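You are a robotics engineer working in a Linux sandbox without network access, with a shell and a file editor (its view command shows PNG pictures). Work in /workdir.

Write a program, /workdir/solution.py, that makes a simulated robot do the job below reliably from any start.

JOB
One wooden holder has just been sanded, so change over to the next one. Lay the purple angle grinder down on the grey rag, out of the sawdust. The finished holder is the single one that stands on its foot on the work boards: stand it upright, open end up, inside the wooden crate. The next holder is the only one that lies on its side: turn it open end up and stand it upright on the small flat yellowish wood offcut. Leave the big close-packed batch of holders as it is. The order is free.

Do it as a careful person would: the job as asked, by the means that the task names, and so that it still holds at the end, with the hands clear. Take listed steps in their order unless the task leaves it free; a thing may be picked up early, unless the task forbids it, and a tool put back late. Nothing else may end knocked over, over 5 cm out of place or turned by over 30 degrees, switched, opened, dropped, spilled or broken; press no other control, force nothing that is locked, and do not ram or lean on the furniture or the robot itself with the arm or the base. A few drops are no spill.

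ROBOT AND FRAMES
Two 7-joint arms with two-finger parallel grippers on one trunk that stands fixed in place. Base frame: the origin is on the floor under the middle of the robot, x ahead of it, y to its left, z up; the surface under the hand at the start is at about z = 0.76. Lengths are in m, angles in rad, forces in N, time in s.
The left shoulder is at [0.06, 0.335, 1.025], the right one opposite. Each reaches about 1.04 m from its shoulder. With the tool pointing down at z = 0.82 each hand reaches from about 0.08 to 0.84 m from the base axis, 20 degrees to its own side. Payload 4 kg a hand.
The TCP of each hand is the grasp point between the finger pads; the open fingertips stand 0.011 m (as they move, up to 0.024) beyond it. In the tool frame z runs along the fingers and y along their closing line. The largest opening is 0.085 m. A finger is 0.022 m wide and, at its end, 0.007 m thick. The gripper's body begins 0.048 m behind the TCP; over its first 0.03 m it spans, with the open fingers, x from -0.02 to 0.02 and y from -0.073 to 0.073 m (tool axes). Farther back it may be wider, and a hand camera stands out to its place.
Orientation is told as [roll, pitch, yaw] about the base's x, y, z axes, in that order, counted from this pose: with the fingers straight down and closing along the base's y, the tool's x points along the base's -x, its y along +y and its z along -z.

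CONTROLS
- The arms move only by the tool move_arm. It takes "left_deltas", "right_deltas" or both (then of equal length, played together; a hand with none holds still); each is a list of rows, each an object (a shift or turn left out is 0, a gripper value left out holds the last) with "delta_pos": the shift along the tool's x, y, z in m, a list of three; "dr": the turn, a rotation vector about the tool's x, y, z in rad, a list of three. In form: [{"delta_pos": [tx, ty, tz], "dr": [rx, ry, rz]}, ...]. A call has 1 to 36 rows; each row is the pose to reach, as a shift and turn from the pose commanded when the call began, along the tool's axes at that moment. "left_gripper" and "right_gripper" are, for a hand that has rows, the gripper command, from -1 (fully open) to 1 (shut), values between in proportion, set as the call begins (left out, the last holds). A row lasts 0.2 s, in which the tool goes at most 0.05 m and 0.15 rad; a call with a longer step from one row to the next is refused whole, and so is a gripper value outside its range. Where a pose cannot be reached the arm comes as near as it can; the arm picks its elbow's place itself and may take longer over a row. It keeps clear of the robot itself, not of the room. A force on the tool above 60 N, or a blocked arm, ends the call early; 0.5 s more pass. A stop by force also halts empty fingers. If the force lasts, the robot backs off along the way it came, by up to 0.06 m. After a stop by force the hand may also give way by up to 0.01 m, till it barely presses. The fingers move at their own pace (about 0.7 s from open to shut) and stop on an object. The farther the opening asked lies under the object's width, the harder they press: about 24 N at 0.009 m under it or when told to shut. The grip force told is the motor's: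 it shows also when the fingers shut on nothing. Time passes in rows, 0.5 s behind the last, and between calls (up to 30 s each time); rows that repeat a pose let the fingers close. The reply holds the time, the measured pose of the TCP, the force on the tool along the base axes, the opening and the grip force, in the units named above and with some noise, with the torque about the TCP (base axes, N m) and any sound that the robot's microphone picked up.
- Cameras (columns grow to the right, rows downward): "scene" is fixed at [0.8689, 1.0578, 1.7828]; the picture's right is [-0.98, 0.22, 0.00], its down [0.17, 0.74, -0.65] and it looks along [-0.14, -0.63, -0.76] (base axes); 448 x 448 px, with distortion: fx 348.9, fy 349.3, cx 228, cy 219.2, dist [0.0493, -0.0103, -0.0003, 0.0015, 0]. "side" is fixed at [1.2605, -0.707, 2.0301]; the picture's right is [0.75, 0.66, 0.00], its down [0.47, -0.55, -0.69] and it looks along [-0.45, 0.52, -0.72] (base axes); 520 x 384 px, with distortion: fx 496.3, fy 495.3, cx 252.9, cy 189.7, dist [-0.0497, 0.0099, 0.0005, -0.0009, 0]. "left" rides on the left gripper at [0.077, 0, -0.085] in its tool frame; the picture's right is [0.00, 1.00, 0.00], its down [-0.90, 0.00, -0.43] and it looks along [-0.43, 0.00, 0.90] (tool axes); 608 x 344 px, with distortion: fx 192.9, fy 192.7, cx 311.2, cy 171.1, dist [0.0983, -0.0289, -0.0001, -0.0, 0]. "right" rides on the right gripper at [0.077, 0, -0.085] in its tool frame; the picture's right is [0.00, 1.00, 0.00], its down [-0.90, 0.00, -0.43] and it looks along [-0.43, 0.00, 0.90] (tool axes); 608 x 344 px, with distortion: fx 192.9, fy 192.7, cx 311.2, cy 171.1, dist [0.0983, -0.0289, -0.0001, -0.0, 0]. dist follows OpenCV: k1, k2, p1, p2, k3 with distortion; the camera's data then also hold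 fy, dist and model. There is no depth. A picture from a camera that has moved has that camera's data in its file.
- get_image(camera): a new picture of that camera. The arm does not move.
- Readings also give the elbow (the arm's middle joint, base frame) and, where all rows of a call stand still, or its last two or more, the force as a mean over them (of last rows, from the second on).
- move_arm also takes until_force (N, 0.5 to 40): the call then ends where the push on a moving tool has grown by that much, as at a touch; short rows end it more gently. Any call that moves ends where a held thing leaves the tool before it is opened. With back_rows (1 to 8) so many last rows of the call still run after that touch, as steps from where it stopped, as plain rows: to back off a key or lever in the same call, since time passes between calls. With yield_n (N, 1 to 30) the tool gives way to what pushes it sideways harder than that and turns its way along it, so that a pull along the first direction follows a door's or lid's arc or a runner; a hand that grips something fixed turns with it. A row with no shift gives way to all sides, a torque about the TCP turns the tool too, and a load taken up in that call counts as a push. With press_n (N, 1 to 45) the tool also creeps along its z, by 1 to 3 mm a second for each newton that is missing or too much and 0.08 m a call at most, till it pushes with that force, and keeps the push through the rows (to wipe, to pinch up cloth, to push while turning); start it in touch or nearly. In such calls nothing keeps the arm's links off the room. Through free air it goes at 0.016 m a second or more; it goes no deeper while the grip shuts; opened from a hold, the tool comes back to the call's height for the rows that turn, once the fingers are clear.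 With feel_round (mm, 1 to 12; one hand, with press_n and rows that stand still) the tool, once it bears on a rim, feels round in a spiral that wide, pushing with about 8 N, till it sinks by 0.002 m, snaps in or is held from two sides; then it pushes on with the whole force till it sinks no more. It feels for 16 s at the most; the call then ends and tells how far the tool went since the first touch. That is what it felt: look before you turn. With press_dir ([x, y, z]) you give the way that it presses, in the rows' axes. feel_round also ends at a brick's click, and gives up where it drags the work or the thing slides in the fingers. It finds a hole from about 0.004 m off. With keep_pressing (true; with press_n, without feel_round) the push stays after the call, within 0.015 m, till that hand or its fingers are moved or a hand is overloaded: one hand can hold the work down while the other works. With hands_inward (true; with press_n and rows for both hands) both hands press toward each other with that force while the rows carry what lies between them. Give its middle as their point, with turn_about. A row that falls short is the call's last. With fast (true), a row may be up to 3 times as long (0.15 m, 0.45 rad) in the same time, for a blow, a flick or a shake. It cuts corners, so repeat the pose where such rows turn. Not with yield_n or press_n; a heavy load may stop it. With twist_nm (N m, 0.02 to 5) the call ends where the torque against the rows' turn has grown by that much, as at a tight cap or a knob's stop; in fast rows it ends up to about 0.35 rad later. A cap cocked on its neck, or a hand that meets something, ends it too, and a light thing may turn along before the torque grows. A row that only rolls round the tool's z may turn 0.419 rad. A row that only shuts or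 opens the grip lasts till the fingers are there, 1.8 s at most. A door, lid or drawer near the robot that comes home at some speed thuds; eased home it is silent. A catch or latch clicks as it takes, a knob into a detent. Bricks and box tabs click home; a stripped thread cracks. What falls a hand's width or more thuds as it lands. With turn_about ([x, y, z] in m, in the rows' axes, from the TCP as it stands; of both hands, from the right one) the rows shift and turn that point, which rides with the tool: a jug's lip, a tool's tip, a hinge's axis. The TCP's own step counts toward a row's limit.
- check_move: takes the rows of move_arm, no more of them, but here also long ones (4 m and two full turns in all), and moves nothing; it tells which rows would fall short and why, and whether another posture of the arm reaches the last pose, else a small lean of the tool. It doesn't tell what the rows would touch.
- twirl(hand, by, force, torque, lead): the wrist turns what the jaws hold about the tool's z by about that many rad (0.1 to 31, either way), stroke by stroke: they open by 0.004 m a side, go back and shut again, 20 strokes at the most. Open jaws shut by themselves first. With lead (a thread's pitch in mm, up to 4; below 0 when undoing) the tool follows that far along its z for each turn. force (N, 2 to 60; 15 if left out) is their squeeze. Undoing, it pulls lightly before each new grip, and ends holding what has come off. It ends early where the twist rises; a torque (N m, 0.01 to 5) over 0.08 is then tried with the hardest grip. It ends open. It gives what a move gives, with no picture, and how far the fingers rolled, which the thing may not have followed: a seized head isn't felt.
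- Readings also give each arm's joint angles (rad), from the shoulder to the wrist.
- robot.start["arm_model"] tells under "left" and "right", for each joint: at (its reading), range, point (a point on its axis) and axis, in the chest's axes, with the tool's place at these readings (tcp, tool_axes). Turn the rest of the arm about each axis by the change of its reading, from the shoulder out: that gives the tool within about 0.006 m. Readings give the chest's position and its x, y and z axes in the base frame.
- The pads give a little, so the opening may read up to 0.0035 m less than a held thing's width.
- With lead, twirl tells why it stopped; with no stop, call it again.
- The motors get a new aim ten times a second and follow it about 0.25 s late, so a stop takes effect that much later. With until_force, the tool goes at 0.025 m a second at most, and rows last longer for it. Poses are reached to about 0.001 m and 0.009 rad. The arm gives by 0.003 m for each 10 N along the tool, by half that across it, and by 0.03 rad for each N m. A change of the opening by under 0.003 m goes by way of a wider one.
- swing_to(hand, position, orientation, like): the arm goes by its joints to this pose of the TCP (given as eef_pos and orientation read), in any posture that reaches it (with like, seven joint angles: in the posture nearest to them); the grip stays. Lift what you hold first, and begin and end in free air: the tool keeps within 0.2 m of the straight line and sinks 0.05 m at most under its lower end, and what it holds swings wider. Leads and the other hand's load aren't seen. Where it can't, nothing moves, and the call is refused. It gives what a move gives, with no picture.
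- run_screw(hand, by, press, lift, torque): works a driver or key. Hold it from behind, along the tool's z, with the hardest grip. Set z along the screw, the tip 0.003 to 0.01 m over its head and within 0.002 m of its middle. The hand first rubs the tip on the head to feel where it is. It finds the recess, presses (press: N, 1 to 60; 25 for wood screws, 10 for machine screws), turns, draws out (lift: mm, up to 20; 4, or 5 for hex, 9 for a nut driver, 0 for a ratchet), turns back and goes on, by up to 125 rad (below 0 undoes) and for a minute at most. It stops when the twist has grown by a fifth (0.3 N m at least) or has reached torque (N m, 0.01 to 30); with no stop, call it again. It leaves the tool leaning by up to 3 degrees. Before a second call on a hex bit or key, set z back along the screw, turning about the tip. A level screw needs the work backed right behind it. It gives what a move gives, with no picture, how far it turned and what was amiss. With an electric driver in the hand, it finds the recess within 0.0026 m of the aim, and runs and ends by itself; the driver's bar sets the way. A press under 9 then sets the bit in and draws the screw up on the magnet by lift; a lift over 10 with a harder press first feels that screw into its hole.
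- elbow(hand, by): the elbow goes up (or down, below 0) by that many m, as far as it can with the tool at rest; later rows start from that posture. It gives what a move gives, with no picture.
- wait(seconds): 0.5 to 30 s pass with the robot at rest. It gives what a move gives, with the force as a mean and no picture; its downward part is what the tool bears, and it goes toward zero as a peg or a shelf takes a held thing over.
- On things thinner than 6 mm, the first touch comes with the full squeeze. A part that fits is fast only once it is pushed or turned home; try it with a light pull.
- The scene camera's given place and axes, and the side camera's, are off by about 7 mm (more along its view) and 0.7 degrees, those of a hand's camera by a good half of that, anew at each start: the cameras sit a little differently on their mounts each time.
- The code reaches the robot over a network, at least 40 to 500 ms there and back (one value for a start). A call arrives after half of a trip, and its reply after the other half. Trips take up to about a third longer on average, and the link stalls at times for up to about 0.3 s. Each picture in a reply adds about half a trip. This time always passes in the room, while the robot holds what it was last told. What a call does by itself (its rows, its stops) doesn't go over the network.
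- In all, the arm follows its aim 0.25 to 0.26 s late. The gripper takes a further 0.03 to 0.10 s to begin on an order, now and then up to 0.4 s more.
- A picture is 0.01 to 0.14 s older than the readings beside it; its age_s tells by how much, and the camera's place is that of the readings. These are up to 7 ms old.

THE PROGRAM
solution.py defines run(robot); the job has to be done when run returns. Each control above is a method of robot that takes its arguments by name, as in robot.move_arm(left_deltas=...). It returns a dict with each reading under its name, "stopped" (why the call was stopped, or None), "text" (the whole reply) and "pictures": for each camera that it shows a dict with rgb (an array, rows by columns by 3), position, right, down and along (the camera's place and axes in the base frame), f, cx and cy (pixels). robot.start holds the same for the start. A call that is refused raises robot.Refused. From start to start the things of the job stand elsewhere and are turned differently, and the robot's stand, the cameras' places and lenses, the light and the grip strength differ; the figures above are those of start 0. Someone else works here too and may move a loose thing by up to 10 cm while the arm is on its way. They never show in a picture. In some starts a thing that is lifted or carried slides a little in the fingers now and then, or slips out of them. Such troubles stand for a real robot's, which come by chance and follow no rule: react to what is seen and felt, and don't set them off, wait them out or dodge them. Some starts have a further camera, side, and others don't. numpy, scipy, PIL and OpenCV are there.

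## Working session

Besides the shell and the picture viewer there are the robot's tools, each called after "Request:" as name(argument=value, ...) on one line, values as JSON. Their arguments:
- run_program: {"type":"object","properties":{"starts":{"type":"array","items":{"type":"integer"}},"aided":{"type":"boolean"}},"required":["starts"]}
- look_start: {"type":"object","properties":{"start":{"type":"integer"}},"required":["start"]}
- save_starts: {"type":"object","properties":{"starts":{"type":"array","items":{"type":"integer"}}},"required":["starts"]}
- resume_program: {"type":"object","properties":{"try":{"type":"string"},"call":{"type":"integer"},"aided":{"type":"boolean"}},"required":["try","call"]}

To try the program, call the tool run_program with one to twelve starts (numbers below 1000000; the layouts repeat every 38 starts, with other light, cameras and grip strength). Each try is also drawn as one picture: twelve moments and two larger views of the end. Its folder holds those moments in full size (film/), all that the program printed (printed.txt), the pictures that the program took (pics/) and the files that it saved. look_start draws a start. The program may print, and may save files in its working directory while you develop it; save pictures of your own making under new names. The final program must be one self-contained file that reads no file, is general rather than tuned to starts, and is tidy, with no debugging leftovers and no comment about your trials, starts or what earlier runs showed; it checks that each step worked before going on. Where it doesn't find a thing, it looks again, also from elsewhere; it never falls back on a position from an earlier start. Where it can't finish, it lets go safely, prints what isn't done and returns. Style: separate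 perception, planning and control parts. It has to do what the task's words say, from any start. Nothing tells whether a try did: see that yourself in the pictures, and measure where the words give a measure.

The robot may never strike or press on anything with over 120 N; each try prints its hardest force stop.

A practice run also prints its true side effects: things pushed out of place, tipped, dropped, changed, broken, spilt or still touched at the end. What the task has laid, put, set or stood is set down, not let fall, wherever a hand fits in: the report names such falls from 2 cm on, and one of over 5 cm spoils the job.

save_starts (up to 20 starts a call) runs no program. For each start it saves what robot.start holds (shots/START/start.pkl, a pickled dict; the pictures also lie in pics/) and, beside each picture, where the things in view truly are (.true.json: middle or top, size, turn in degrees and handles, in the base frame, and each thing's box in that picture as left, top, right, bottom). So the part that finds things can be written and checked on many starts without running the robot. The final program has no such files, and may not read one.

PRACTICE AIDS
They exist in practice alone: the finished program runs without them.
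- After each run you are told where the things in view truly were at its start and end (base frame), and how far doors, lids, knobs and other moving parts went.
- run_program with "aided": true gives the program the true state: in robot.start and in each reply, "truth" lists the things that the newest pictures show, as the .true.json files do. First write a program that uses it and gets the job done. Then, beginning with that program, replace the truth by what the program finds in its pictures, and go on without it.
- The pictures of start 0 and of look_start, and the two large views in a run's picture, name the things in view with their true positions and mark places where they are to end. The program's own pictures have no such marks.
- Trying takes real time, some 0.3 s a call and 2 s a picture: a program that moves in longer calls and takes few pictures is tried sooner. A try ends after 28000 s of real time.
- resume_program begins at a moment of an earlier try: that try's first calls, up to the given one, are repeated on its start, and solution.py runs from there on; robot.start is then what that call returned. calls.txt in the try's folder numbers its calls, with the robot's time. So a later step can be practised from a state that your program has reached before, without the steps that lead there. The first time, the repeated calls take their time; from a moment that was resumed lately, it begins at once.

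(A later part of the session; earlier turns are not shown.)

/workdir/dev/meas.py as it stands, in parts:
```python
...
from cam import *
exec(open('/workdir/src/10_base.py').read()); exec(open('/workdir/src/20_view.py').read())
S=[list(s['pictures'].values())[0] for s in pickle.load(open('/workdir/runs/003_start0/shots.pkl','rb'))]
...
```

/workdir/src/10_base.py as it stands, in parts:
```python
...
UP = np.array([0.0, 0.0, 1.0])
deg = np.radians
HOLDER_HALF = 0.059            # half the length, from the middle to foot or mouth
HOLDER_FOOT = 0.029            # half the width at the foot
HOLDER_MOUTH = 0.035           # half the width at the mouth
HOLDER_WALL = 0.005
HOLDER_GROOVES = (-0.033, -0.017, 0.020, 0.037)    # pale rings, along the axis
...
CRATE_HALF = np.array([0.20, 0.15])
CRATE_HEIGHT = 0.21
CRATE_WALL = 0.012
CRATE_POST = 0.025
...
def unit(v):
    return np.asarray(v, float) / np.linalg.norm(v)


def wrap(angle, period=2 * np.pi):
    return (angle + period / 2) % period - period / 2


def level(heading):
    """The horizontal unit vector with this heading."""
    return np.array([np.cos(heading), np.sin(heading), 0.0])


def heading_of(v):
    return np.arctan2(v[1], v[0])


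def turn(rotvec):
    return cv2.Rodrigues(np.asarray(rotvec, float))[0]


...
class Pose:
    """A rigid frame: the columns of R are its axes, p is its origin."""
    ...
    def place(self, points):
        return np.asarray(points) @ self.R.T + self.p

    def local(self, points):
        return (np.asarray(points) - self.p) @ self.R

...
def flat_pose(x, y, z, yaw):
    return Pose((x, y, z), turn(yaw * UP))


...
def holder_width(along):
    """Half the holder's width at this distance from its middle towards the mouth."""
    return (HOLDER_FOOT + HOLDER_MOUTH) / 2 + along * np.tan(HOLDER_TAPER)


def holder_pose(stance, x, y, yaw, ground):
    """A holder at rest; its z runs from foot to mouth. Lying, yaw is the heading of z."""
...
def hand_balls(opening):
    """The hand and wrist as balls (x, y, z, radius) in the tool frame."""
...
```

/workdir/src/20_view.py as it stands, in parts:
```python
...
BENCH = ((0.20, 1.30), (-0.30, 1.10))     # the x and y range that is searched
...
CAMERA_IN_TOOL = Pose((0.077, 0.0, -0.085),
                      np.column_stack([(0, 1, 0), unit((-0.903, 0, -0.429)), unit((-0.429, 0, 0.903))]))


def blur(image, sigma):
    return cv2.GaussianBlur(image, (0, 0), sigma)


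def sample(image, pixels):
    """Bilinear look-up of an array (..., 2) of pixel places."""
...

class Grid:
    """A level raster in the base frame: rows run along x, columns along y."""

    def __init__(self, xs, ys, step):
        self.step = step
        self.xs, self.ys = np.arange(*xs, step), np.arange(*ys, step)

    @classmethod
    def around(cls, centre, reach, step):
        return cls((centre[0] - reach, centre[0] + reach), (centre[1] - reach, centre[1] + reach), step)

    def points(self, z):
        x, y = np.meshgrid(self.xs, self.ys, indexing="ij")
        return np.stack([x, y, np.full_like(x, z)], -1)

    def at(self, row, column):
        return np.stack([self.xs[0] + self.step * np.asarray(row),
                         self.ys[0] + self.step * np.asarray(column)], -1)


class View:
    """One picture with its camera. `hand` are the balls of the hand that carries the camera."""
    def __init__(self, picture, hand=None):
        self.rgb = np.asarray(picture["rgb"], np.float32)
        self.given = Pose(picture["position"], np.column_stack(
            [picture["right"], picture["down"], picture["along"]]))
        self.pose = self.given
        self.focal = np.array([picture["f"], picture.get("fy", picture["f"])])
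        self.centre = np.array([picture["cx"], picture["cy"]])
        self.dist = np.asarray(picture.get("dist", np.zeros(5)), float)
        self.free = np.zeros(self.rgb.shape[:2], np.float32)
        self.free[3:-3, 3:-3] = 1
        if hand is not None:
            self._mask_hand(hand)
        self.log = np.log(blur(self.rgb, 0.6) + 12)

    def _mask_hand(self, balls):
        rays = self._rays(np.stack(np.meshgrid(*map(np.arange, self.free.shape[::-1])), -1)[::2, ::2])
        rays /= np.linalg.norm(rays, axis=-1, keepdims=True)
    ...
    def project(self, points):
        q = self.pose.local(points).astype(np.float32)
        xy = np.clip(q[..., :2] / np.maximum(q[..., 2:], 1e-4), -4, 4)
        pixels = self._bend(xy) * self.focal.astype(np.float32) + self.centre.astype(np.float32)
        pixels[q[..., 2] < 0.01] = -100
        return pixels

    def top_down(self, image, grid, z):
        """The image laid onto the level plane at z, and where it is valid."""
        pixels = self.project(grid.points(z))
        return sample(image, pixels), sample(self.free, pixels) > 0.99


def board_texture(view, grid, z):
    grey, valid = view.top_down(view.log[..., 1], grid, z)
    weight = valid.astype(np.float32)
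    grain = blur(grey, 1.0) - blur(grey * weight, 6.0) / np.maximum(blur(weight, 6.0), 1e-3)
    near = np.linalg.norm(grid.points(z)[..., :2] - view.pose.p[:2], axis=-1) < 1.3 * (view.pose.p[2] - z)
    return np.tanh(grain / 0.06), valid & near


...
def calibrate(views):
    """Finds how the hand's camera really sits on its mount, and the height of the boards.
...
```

View /workdir/dev/m.png

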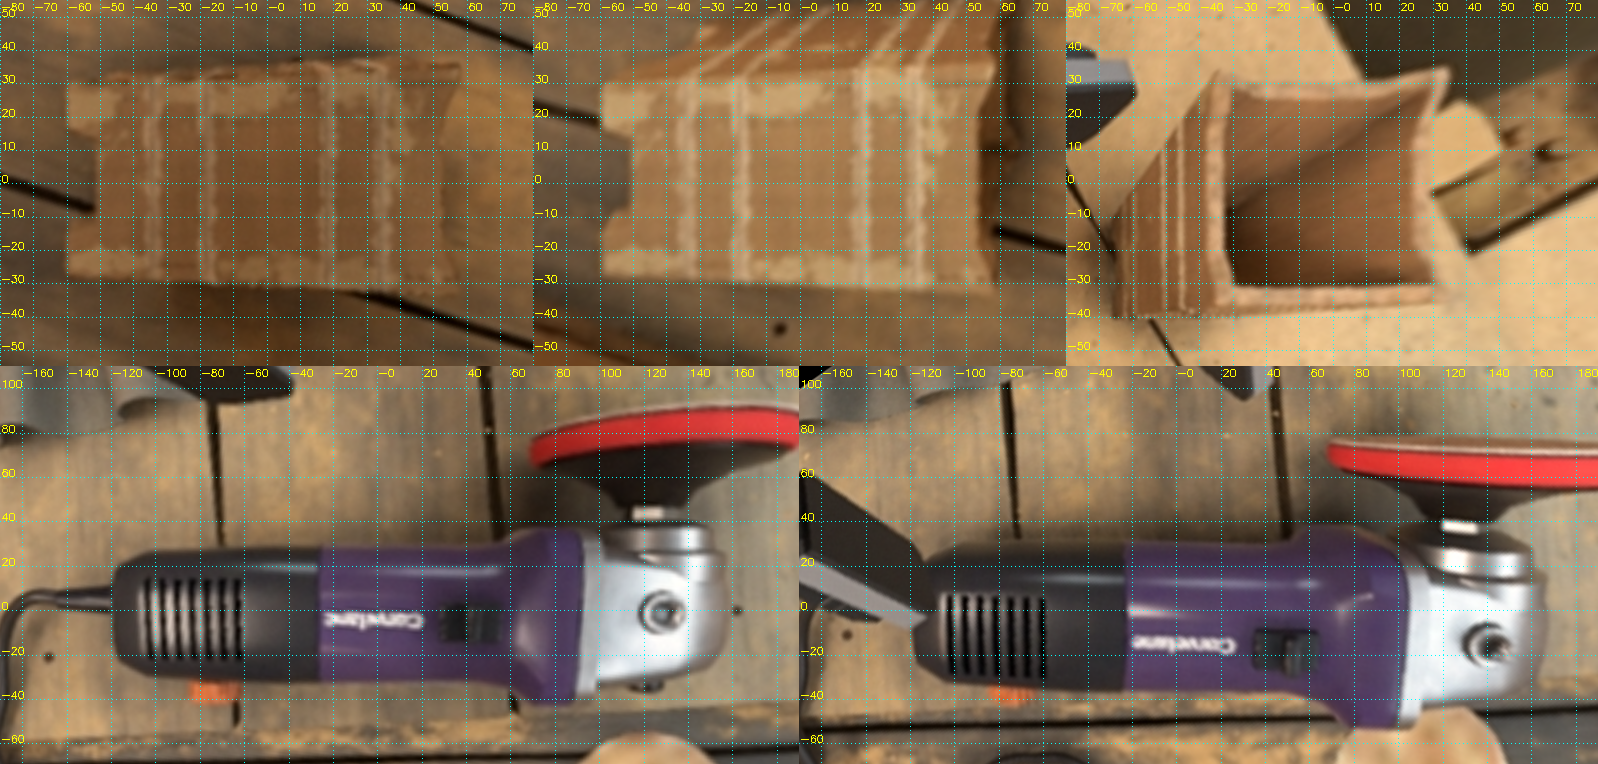

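```bash
cd /workdir; sed -i 's/^HOLDER_GROOVES = .*/HOLDER_GROOVES = (-0.034, -0.018, 0.018, 0.034)    # pale rings, along the axis/' src/10_base.py
python3 - <<'E'
import re
p='/workdir/src/20_view.py'; s=open(p).read()
s=s.replace('''        self.log = np.log(blur(self.rgb, 0.6) + 12)
''','''        self.log = np.log(blur(self.rgb, 0.6) + 12)
        self.channels = self.log @ EDGE_COLOURS
        self.lines = line_features(self.channels)
''')
s=s.replace('''class Grid:''','''def line_features(channels):
    """Per pixel: the structure tensor (for edges) and the curvature of paleness (for grooves)."""
    gx, gy = (cv2.Sobel(channels, -1, *order, scale=1 / 8) for order in ((1, 0), (0, 1)))
    pale = blur(channels[..., 0] + 0.5 * channels[..., 1], 0.8)
    bends = [cv2.Sobel(pale, -1, *order, scale=-1 / 4) for order in ((2, 0), (1, 1), (0, 2))]
    tensor = [cv2.transform(product, np.ones((1, 3))) for product in (gx * gx, gx * gy, gy * gy)]
    return np.stack(tensor + bends, -1)


def line_response(features, nx, ny, groove):
    """0 to 1 for an edge or a pale groove that runs across the direction (nx, ny)."""
    xx, xy, yy = np.moveaxis(features, -1, 0)
    across = xx * (nx * nx) + xy * (2 * nx * ny) + yy * (ny * ny)
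    along = xx + yy - across
    if groove:
        strength = np.maximum(across - np.abs(along), -0.01)
        return strength / (np.abs(strength) + 0.02)
    strength = np.maximum(np.sqrt(np.maximum(across, 0)) - 1.5 * np.sqrt(np.maximum(along, 0)), 0)
    return strength / (strength + 0.04)


class Grid:''')
s=s.replace('''def blur(''','''# Log RGB to brightness, blue against red, and green against both; colour edges count more.
EDGE_COLOURS = np.array([[1 / 3, -1.0, -1.5], [1 / 3, 0.0, 3.0], [1 / 3, 1.0, -1.5]], np.float32)


def blur(''',1).replace("(-0.429, 0, 0.903))]))\n\n\n# Log","(-0.429, 0, 0.903))]))\n# Log")
s=s.replace("return np.stack(tensor + bends, -1)","return np.stack(tensor, -1), np.stack(bends, -1)")
open(p,'w').write(s)
E
cat > src/30_models.py <<'E'


# =============================================================================
# Perception: the holders and the crate, by fitting their lines
# =============================================================================

class Wireframe:
    """Points on the lines of a thing. A point shows if one of its two faces is turned to the camera."""

    def __init__(self, lines, spacing):
        rows = []
        for start, end, face, other_face, groove in lines:
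            start, end = np.array(start, float), np.array(end, float)
            count = max(1, int(np.linalg.norm(end - start) / spacing))
            rows += [(start + (end - start) * (i + 0.5) / count, unit(end - start), face, other_face, groove)
                     for i in range(count)]
        self.points, self.tangents, self.faces, self.other_faces, self.groove = map(np.array, zip(*rows))

    def evidence(self, view, poses, crate=None):
        """For each pose: the summed response of its points in this view, and their summed weight."""
        R, p = np.array([pose.R.T for pose in poses]), np.array([pose.p for pose in poses])[:, None]
        points = self.points @ R + p
        sight = view.pose.p - points
        distance = np.linalg.norm(sight, axis=-1)
        facing = np.maximum(np.sum(self.faces @ R * sight, -1), np.sum(self.other_faces @ R * sight, -1))
        pixels = view.project(points)
        weight = np.clip((facing / distance - 0.1 * self.groove) / 0.15, 0, 1) * sample(view.free, pixels)
        weight *= np.minimum(1, 0.35 / distance)
        if crate is not None:
            weight *= ~hidden_by(crate, view.pose.p, points)
        run = view.project(points + 0.002 * self.tangents @ R) - pixels
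        run /= np.linalg.norm(run, axis=-1, keepdims=True) + 1e-9
        response = np.empty_like(weight)
        for groove in (False, True):
            of = self.groove == groove
            if of.any():
                response[:, of] = line_response(sample(view.lines[groove], pixels[:, of]),
                                                -run[:, of, 1], run[:, of, 0], groove)
        return np.sum(response * weight, 1), np.sum(weight, 1)

    def score(self, views, poses, crate=None):
        """The mean response; a pose of which little is in view scores low."""
        response, weight = np.sum([self.evidence(view, poses, crate) for view in views], 0)
        return response / (weight + 0.06 * len(self.points))

    def refine(self, views, pose_of, start, steps, crate=None, rounds=4):
        """Climbs the score over the parameters of pose_of, with ever finer steps."""
        offsets = np.array(list(itertools.product((0, -1, 1), repeat=len(start))))
        best, steps = np.array(start, float), np.array(steps, float)
        for _ in range(rounds):
            for _ in range(4):
                trials = best + offsets * steps
                scores = self.score(views, [pose_of(*trial) for trial in trials], crate)
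                best = trials[np.argmax(scores)]
                if np.argmax(scores) == 0:
                    break
            steps /= 2
        return Sighting(pose_of(*best), float(scores.max()))


@dataclass
class Sighting:
    pose: Pose
    score: float


def hidden_by(crate, eye, points):
    """Whether the crate's walls lie between the eye and these points."""
    eye, points = crate.local(eye), crate.local(points)
    sight = eye - points
    sight[np.abs(sight) < 1e-9] = 1e-9
    low, high = np.r_[-CRATE_HALF, 0.0], np.r_[CRATE_HALF, CRATE_HEIGHT]
    a, b = (low - points) / sight, (high - points) / sight
    enter, leave = np.minimum(a, b).max(-1), np.maximum(a, b).min(-1)
    leaves_by_top = np.isclose(leave, b[..., 2])
    return (enter < leave) & (leave > 0) & (enter < 1) & ~((enter < 0) & leaves_by_top)


def holder_lines():
    lines = []
    for quarter in range(4):
        out, across = level(quarter * np.pi / 2), level((quarter + 1) * np.pi / 2)

        def at(side, along, inset=0.0):
            return (out + side * across) * (holder_width(along) - inset) + along * UP

        lines.append((at(1, -HOLDER_HALF), at(1, HOLDER_HALF), out, across, False))
        lines += [(at(-1, along), at(1, along), out, out, True) for along in HOLDER_GROOVES]
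        rim = [(side, HOLDER_HALF - dip) for side, dip in ((-1, 0.001), (-0.4, 0.005), (0.4, 0.005), (1, 0.001))]
        for a, b in zip(rim, rim[1:]):
            lines.append((at(*a), at(*b), out, UP, False))
            lines.append((at(*a, HOLDER_WALL), at(*b, HOLDER_WALL), UP, UP, False))
        foot = [(side, rise - HOLDER_HALF) for side, rise in
                ((-1, 0), (-0.48, 0), (-0.4, 0.008), (0.4, 0.008), (0.48, 0), (1, 0))]
        lines += [(at(*a), at(*b), out, -UP, False) for a, b in zip(foot, foot[1:])]
    return lines


def crate_lines():
    lines = []
    for quarter in range(4):
        out, across = level(quarter * np.pi / 2), level((quarter + 1) * np.pi / 2)
        depth, length = CRATE_HALF[quarter % 2], CRATE_HALF[1 - quarter % 2]
        top = CRATE_HEIGHT * UP
        for reach, half in ((depth, length), (depth - CRATE_WALL, length - CRATE_WALL - CRATE_POST)):
            lines.append((reach * out - half * across + top, reach * out + half * across + top, UP, UP, False))
        corner = depth * out + length * across
        lines.append((corner, corner + top, out, across, False))
    return lines


HOLDER_WIRES = Wireframe(holder_lines(), 0.005)
CRATE_WIRES = Wireframe(crate_lines(), 0.015)


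def level_line_maps(views, grid, z, groove, directions, crate=None):
    """For each direction, how well the views show a level line at height z through each cell."""
    total = np.zeros((directions, len(grid.xs), len(grid.ys)), np.float32)
    count = np.zeros(total.shape[1:], np.float32)
    points = grid.points(z)
    for view in views:
        channels, valid = view.top_down(view.channels, grid, z)
        away = np.linalg.norm(points[..., :2] - view.pose.p[:2], axis=-1)
        valid &= away < 1.8 * (view.pose.p[2] - z)
        if crate is not None:
            valid[valid] = ~hidden_by(crate, view.pose.p, points[valid])
        features = line_features(blur(channels, 0.5))[groove][valid]
        for k in range(directions):
            angle = np.pi * k / directions
            total[k][valid] += line_response(features, -np.cos(angle), np.sin(angle), groove)
        count += valid
    return total / (count + 0.4)


def scan(layers, grid, yaws, keep):
    """The best (x, y, yaw) for level lines laid over line maps: layers are (maps, [(start, end), ...])."""
    shape = (len(grid.xs), len(grid.ys))
    pad = int(0.26 / grid.step)
    layers = [(np.pad(maps, ((0, 0), (pad, pad), (pad, pad))), lines) for maps, lines in layers]
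    best, best_yaw = np.zeros(shape, np.float32), np.zeros(shape)
    for yaw in yaws:
        spin = turn(yaw * UP)[:2, :2]
        total = np.zeros(shape, np.float32)
        for maps, lines in layers:
            for start, end in np.array(lines) @ spin.T:
                layer = maps[int(round(heading_of(end - start) / np.pi * len(maps))) % len(maps)]
                for share in (np.arange(10) + 0.5) / 10:
                    row, column = np.round((start + share * (end - start)) / grid.step).astype(int) + pad
                    total += layer[row:row + shape[0], column:column + shape[1]]
        best_yaw[total > best] = yaw
        best = np.maximum(best, total)
    peaks = np.argwhere(best >= cv2.dilate(best, np.ones((7, 7))))
    peaks = peaks[np.argsort(-best[tuple(peaks.T)])[:keep]]
    return [(*grid.at(row, column), best_yaw[row, column]) for row, column in peaks]


def rectangle(half_x, half_y):
    corners = [(half_x, half_y), (-half_x, half_y), (-half_x, -half_y), (half_x, -half_y)]
    return list(zip(corners, corners[1:] + corners[:1]))


def search_grid(near, margin, step):
    return Grid(*BENCH, step) if near is None else Grid.around(near, margin, step)


def find_crate(views, ground, near=None):
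    """The crate's frame, with its origin under the middle of its floor."""
    grid = search_grid(near, 0.40, 0.004)
    maps = level_line_maps(views, grid, ground + CRATE_HEIGHT, False, 18)
    lines = rectangle(*CRATE_HALF) + rectangle(*(CRATE_HALF - CRATE_WALL))
    found = [CRATE_WIRES.refine(views, lambda x, y, yaw: flat_pose(x, y, ground, yaw), start,
                                (0.003, 0.003, 0.015))
             for start in scan([(maps, lines)], grid, deg(np.arange(0, 180, 2)), 5)]
    return max(found, key=lambda sighting: sighting.score)


def find_holders(views, ground, stance, near=None, crate=None, keep=8):
    """Candidate holders in one stance, the best first."""
    grid = search_grid(near, 0.20, 0.0025)

    def maps(height, groove):
        return level_line_maps(views, grid, ground + height, groove, 18, crate)

    if stance == "lying":
        side = holder_width(0.0)
        grooves = [((along, -side), (along, side)) for along in HOLDER_GROOVES]
        layers = [(maps(2 * side, True), grooves), (maps(2 * side, False), rectangle(HOLDER_HALF - 0.003, side))]
        starts = scan(layers, grid, deg(np.arange(0, 180, 7.5)), keep)
        starts += [(x, y, yaw + np.pi) for x, y, yaw in starts]
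    else:
        top = HOLDER_MOUTH if stance == "standing" else HOLDER_FOOT
        lines = rectangle(top, top) + rectangle(top - HOLDER_WALL, top - HOLDER_WALL)
        starts = scan([(maps(2 * HOLDER_HALF - 0.004, False), lines)], grid, deg(np.arange(0, 90, 7.5)), keep)

    def pose_of(x, y, yaw):
        return holder_pose(stance, x, y, yaw, ground)

    found = [HOLDER_WIRES.refine(views, pose_of, start, (0.002, 0.002, 0.06), crate, 3) for start in starts]
    return sorted(found, key=lambda sighting: -sighting.score)
E
cat > dev/lib.py <<'E'
import sys,pickle,time,glob,os
for _f in sorted(glob.glob('/workdir/src/*.py')): exec(compile(open(_f).read(),_f,'exec'))
def tr(truth,name,f=lambda t:True):
    for t in truth:
        if t['name']==name and f(t): return t
def overlay(v,items,scale=1):
    im=cv2.resize(np.ascontiguousarray(v.rgb[...,::-1]).astype(np.uint8),None,fx=scale,fy=scale,interpolation=cv2.INTER_CUBIC)
    for W,pose in items:
        P=pose.place(W.points); s=v.pose.p-P
        vis=np.maximum((W.faces@pose.R.T*s).sum(1),(W.other_faces@pose.R.T*s).sum(1))>0
        for q in (v.project(P[vis])+0.5)*scale-0.5: cv2.circle(im,(int(round(q[0])),int(round(q[1]))),0 if scale<2 else 1,(0,255,0),-1)
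    return im
def survey(f):
    D=pickle.load(open(f,'rb'))
    V=[View(s['pic'],hand_balls(0.085)) for s in D['shots'] if s['hand']=='left']
    c=f+'.cal'
    if os.path.exists(c): p,R,z=pickle.load(open(c,'rb')); M=Pose(p,R)
    else: M,z=calibrate(V); pickle.dump((M.p,M.R,z),open(c,'wb'))
    for v in V: v.pose=v.given@M
    T=D['start']['truth']+sum((s['truth'] for s in D['shots']),[])
    return V,M,z,T,D
E
cat > dev/t_find.py <<'E'
exec(open('/workdir/dev/lib.py').read())
for f in sorted(glob.glob('/workdir/runs/004_*/shots.pkl')):
    V,M,z,T,D=survey(f)
    t=time.time(); c=find_crate(V,z); tc=tr(T,'crate')
    print(f[-22:-10],'crate',np.round((c.pose.p[:2]-tc['top'][:2])*1000,1),round(np.degrees(wrap(c.pose.yaw-deg(tc['yaw']),np.pi)),1),round(c.score,2),round(time.time()-t,1))
    for st in ('standing','lying'):
        t=time.time(); H=find_holders(V,z,st,crate=c.pose); th=tr(T,'rough wooden holder',lambda t:(t['tilt']>30)==(st=='lying'))
        yaw=lambda P: np.degrees(wrap(P.yaw-deg(th['yaw']),np.pi/2) if st=='standing' else wrap(heading_of(P.z)-deg(110)))
        print('   ',st,[(np.round((h.pose.p[:2]-th['centre'][:2])*1000).astype(int).tolist(),round(yaw(h.pose)),round(h.score,2)) for h in H[:5]],round(time.time()-t,1))
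E
python3 dev/t_find.py
```

```text
s/004_start0 crate [-3. -2.] -0.5 0.49 1.9
    standing [([-1, 0], 1, 0.52), ([-209, 326], 21, 0.26), ([-255, -263], 26, 0.25), ([-436, -326], 22, 0.16), ([-431, -280], 22, 0.16)] 5.2
    lying [([-2, 1], 1, 0.52), ([-3, -2], -178, 0.28), ([157, -30], -116, 0.19), ([155, -45], -117, 0.17), ([135, -204], -115, 0.17)] 11.2
/004_start11 crate [-1.1 -3. ] -0.1 0.55 2.2
    standing [([1, -2], 0, 0.51), ([-85, 361], -4, 0.39), ([-85, 300], -3, 0.37), ([-82, 173], -6, 0.35), ([-84, 236], -5, 0.28)] 5.5
    lying [([0, -1], -1, 0.55), ([-5, 15], 0, 0.34), ([5, -15], 1, 0.33), ([-1, -4], 180, 0.3), ([136, -424], -21, 0.3)] 9.2
/004_start13 crate [-1.4 -2.1] 0.2 0.54 2.4
    standing [([1, 0], 0, 0.52), ([53, 419], 13, 0.33), ([47, 366], 12, 0.32), ([59, 478], 14, 0.31), ([-172, -215], 15, 0.21)] 6.4
    lying [([0, 1], -1, 0.56), ([-5, 16], 0, 0.34), ([6, -14], 0, 0.34), ([-1, -2], -179, 0.3), ([207, -345], 158, 0.29)] 13.8
s/004_start2 crate [-2.8  1. ] -0.2 0.53 1.9
    standing [([1, 1], -1, 0.5), ([4, -265], 29, 0.23), ([26, -267], 31, 0.23), ([198, 291], -2, 0.2), ([-176, -334], 28, 0.19)] 4.6
    lying [([0, 3], 0, 0.51), ([-6, 18], 0, 0.32), ([-2, 0], -179, 0.28), ([252, -247], 44, 0.27), ([285, -184], -136, 0.25)] 10.1
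s/004_start4 crate [-3.8 -2.6] 0.0 0.58 3.7
    standing [([-1, -2], 0, 0.57), ([169, 238], -24, 0.24), ([-178, -265], -35, 0.24), ([-193, -332], -30, 0.18), ([-192, -263], -40, 0.18)] 7.6
    lying [([-1, -1], 0, 0.5), ([-429, 164], -89, 0.26), ([-2, -1], -179, 0.25), ([-431, 159], 99, 0.25), ([338, -267], 85, 0.16)] 12.8
s/004_start5 crate [-1.5 -1. ] -0.4 0.55 1.5
    standing [([0, 0], -1, 0.43), ([-385, 213], -44, 0.27), ([-384, 270], -45, 0.25), ([-108, -331], -41, 0.22), ([-134, -330], -43, 0.22)] 5.1
    lying [([0, 1], 0, 0.52), ([6, -14], 0, 0.33), ([-5, 16], 0, 0.33), ([0, -1], 179, 0.33), ([-5, 15], 180, 0.28)] 13.2
```

```bash
cd /workdir; cat > dev/t_col.py <<'E'
exec(open('/workdir/dev/lib.py').read())
out=[]
np.set_printoptions(precision=2,suppress=True,linewidth=200)
for f in sorted(glob.glob('/workdir/runs/004_*/shots.pkl')):
    V,M,z,T,D=survey(f)
    tc=tr(T,'crate'); C=flat_pose(*tc['top'][:2],z,deg(tc['yaw']))
    g=Grid(*BENCH,0.0025)
    def med(zz):
        L=[]
        for v in V:
            im,ok=v.top_down(v.log,g,zz); P=g.points(zz)
            ok&=~hidden_by(C,v.pose.p,P)&(np.linalg.norm(P[...,:2]-v.pose.p[:2],axis=-1)<1.3*(v.pose.p[2]-zz))
            im[~ok]=np.nan; L.append(im)
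        return np.nanmedian(L,0)
    m=med(z+0.02); ch=m@np.array([[1/3,-1,-0.5],[1/3,0,1],[1/3,1,-0.5]])
    ref=np.nanmedian(ch[40:200,120:].reshape(-1,3),0)
    def at(p,r=4):
        i,j=int((p[0]-0.2)/0.0025),int((p[1]+0.3)/0.0025); return np.nanmedian(ch[i-r:i+r,j-r:j+r].reshape(-1,3),0)-ref
    G=np.array(tr(T,'angle grinder')['centre'])
    print(ref,'off',at(tr(T,'wood offcut')['centre']),'rag',at(tr(T,'grey rag')['centre'],15),'purple',at(G+[0.0,0.01,0]),'black',at(G+[-0.05,0,0]),'hold',at(tr(T,'rough wooden holder',lambda t:t['tilt']>30)['centre']),'crate',at(tc['top'],15))
    d=np.nan_to_num(ch-ref)
    out.append(np.vstack([np.nan_to_num(np.exp(m)-12)[::-1,::-1,::-1],np.clip(128+d[::-1,::-1][...,[1,0,2]]*[200,100,900],0,255)]).astype(np.uint8))
cv2.imwrite('/workdir/dev/m.png',np.hstack([out[0],out[1],out[5]]))
E
python3 -W ignore dev/t_col.py
```

```text
[ 4.9  -0.5   0.04] off [ 0.44 -0.06  0.05] rag [-0.06  0.18 -0.02] purple [-0.33  0.59 -0.26] black [-0.71  0.46 -0.08] hold [ 0.02 -0.16  0.02] crate [-0.17 -0.39  0.03]
[ 5.18 -0.45  0.05] off [0.28 0.1  0.11] rag [-0.12  0.16 -0.03] purple [-0.34  0.58 -0.27] black [-0.78  0.45 -0.08] hold [ 0.2  -0.02  0.04] crate [ 0.01 -0.33  0.03]
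[ 5.34 -0.46  0.07] off [0.14 0.14 0.09] rag [-0.08  0.13 -0.04] purple [-0.3   0.54 -0.28] black [-0.75  0.41 -0.1 ] hold [ 0.06 -0.    0.06] crate [-0.1  -0.3   0.05]
[ 4.99 -0.41  0.04] off [ 0.32 -0.14  0.04] rag [-0.1   0.16 -0.02] purple [-0.32  0.57 -0.24] black [-0.76  0.45 -0.07] hold [ 0.12 -0.14  0.02] crate [-0.15 -0.38  0.02]
[ 5.07 -0.37  0.04] off [ 0.33 -0.07  0.07] rag [-0.18  0.16 -0.02] purple [-0.57  0.52 -0.33] black [-1.01  0.41 -0.07] hold [ 0.23 -0.14  0.02] crate [-0.13 -0.45  0.03]
[ 4.88 -0.44  0.06] off [ 0.26 -0.15  0.04] rag [-0.08  0.22 -0.03] purple [-0.3   0.62 -0.26] black [-0.67  0.51 -0.08] hold [ 0.11 -0.1   0.02] crate [ 0.05 -0.32  0.03]
```

View /workdir/dev/m.png

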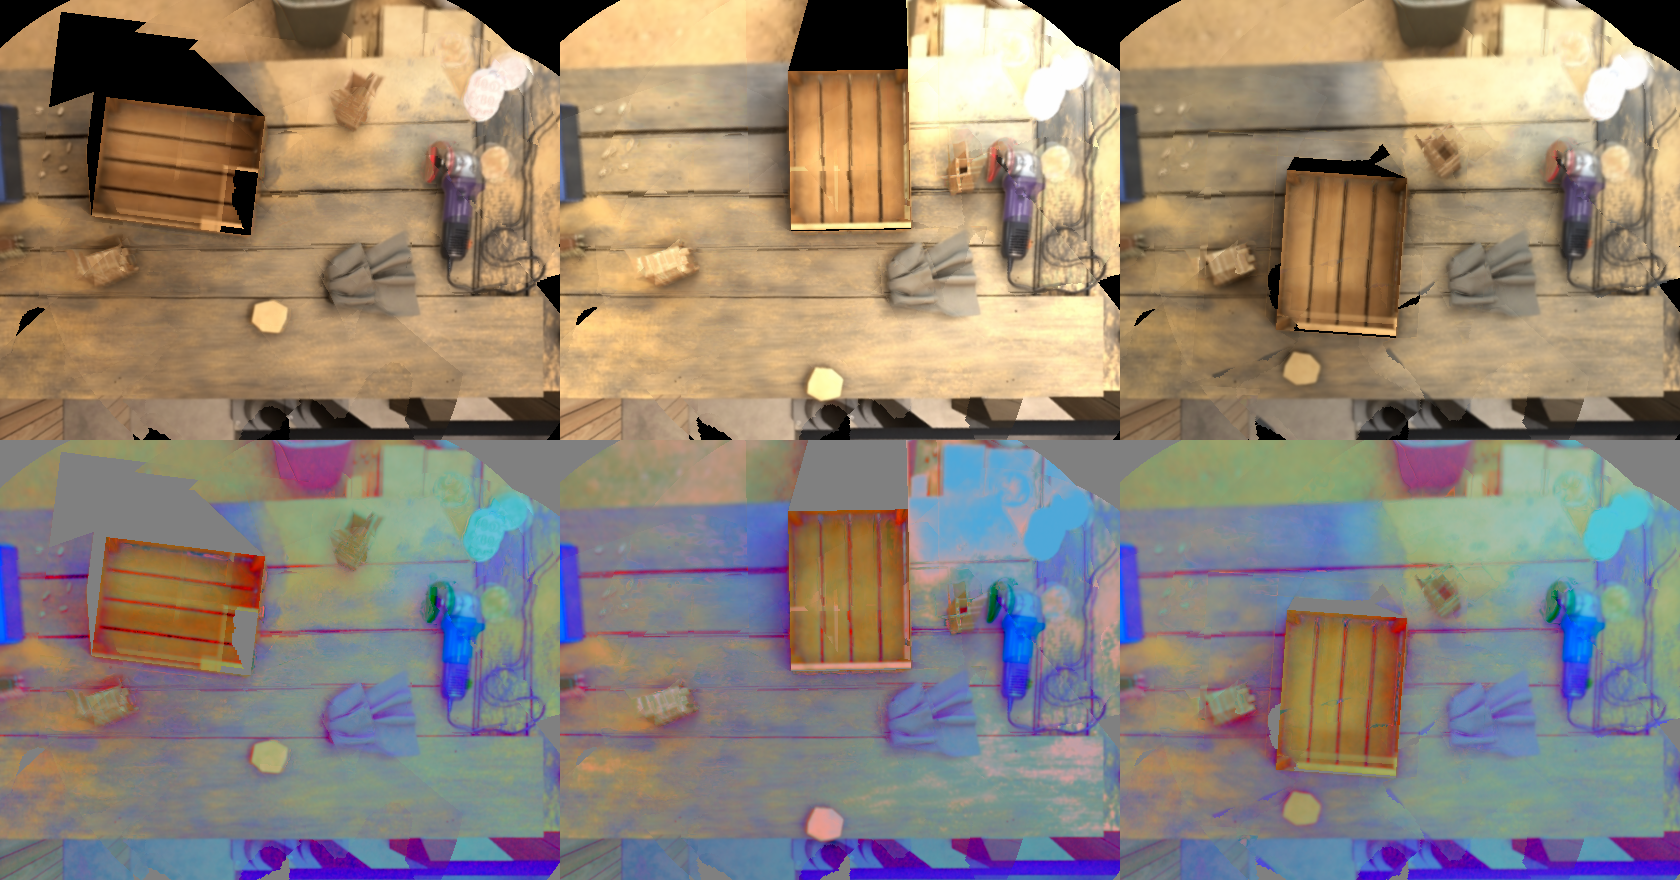

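```bash
cd /workdir; cat > dev/t_off.py <<'E'
exec(open('/workdir/dev/lib.py').read())
sys.path.insert(0,'/workdir/dev'); import cam
out=[];out2=[]
for f in sorted(glob.glob('/workdir/runs/004_*/shots.pkl')):
    V,M,z,T,D=survey(f)
    o=tr(T,'wood offcut'); P=flat_pose(*o['centre'][:2],z+0.022,deg(o['yaw']))
    a=np.arange(-0.06,0.06,0.0004); X=P.place(np.stack([*np.meshgrid(a,-a),np.zeros((len(a),len(a)))],-1))
    v=min([v for v in V if sample(v.free,v.project(X)).mean()>0.9],key=lambda v:np.linalg.norm(v.pose.p-P.p))
    im=np.ascontiguousarray(sample(v.rgb,v.project(X))[...,::-1]).astype(np.uint8)
    out.append(cam.grid(im,(-0.06,0.06),(-0.06,0.06),0.0004,0.02))
    tc=tr(T,'crate'); C=flat_pose(*tc['top'][:2],z,deg(tc['yaw']))
    g=Grid(*BENCH,0.004); L=[];W=[]
    for v in V:
        t,ok=board_texture(v,g,z); ok&=~hidden_by(C,v.pose.p,g.points(z)); L.append(t*ok);W.append(ok)
    L=np.array(L);n=np.sum(W,0)
    var=((L**2).sum(0)-L.sum(0)**2/np.maximum(n,1))/np.maximum(n-1,1)
    out2.append(np.clip(blur(var.astype(np.float32),2)*600,0,255)[::-1,::-1][:,25:325].astype(np.uint8))
cv2.imwrite('/workdir/dev/m.png',np.vstack([np.hstack(out),cv2.cvtColor(np.hstack(out2),8)]))
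E
python3 -W ignore dev/t_off.py
```

```text
(no output)
```

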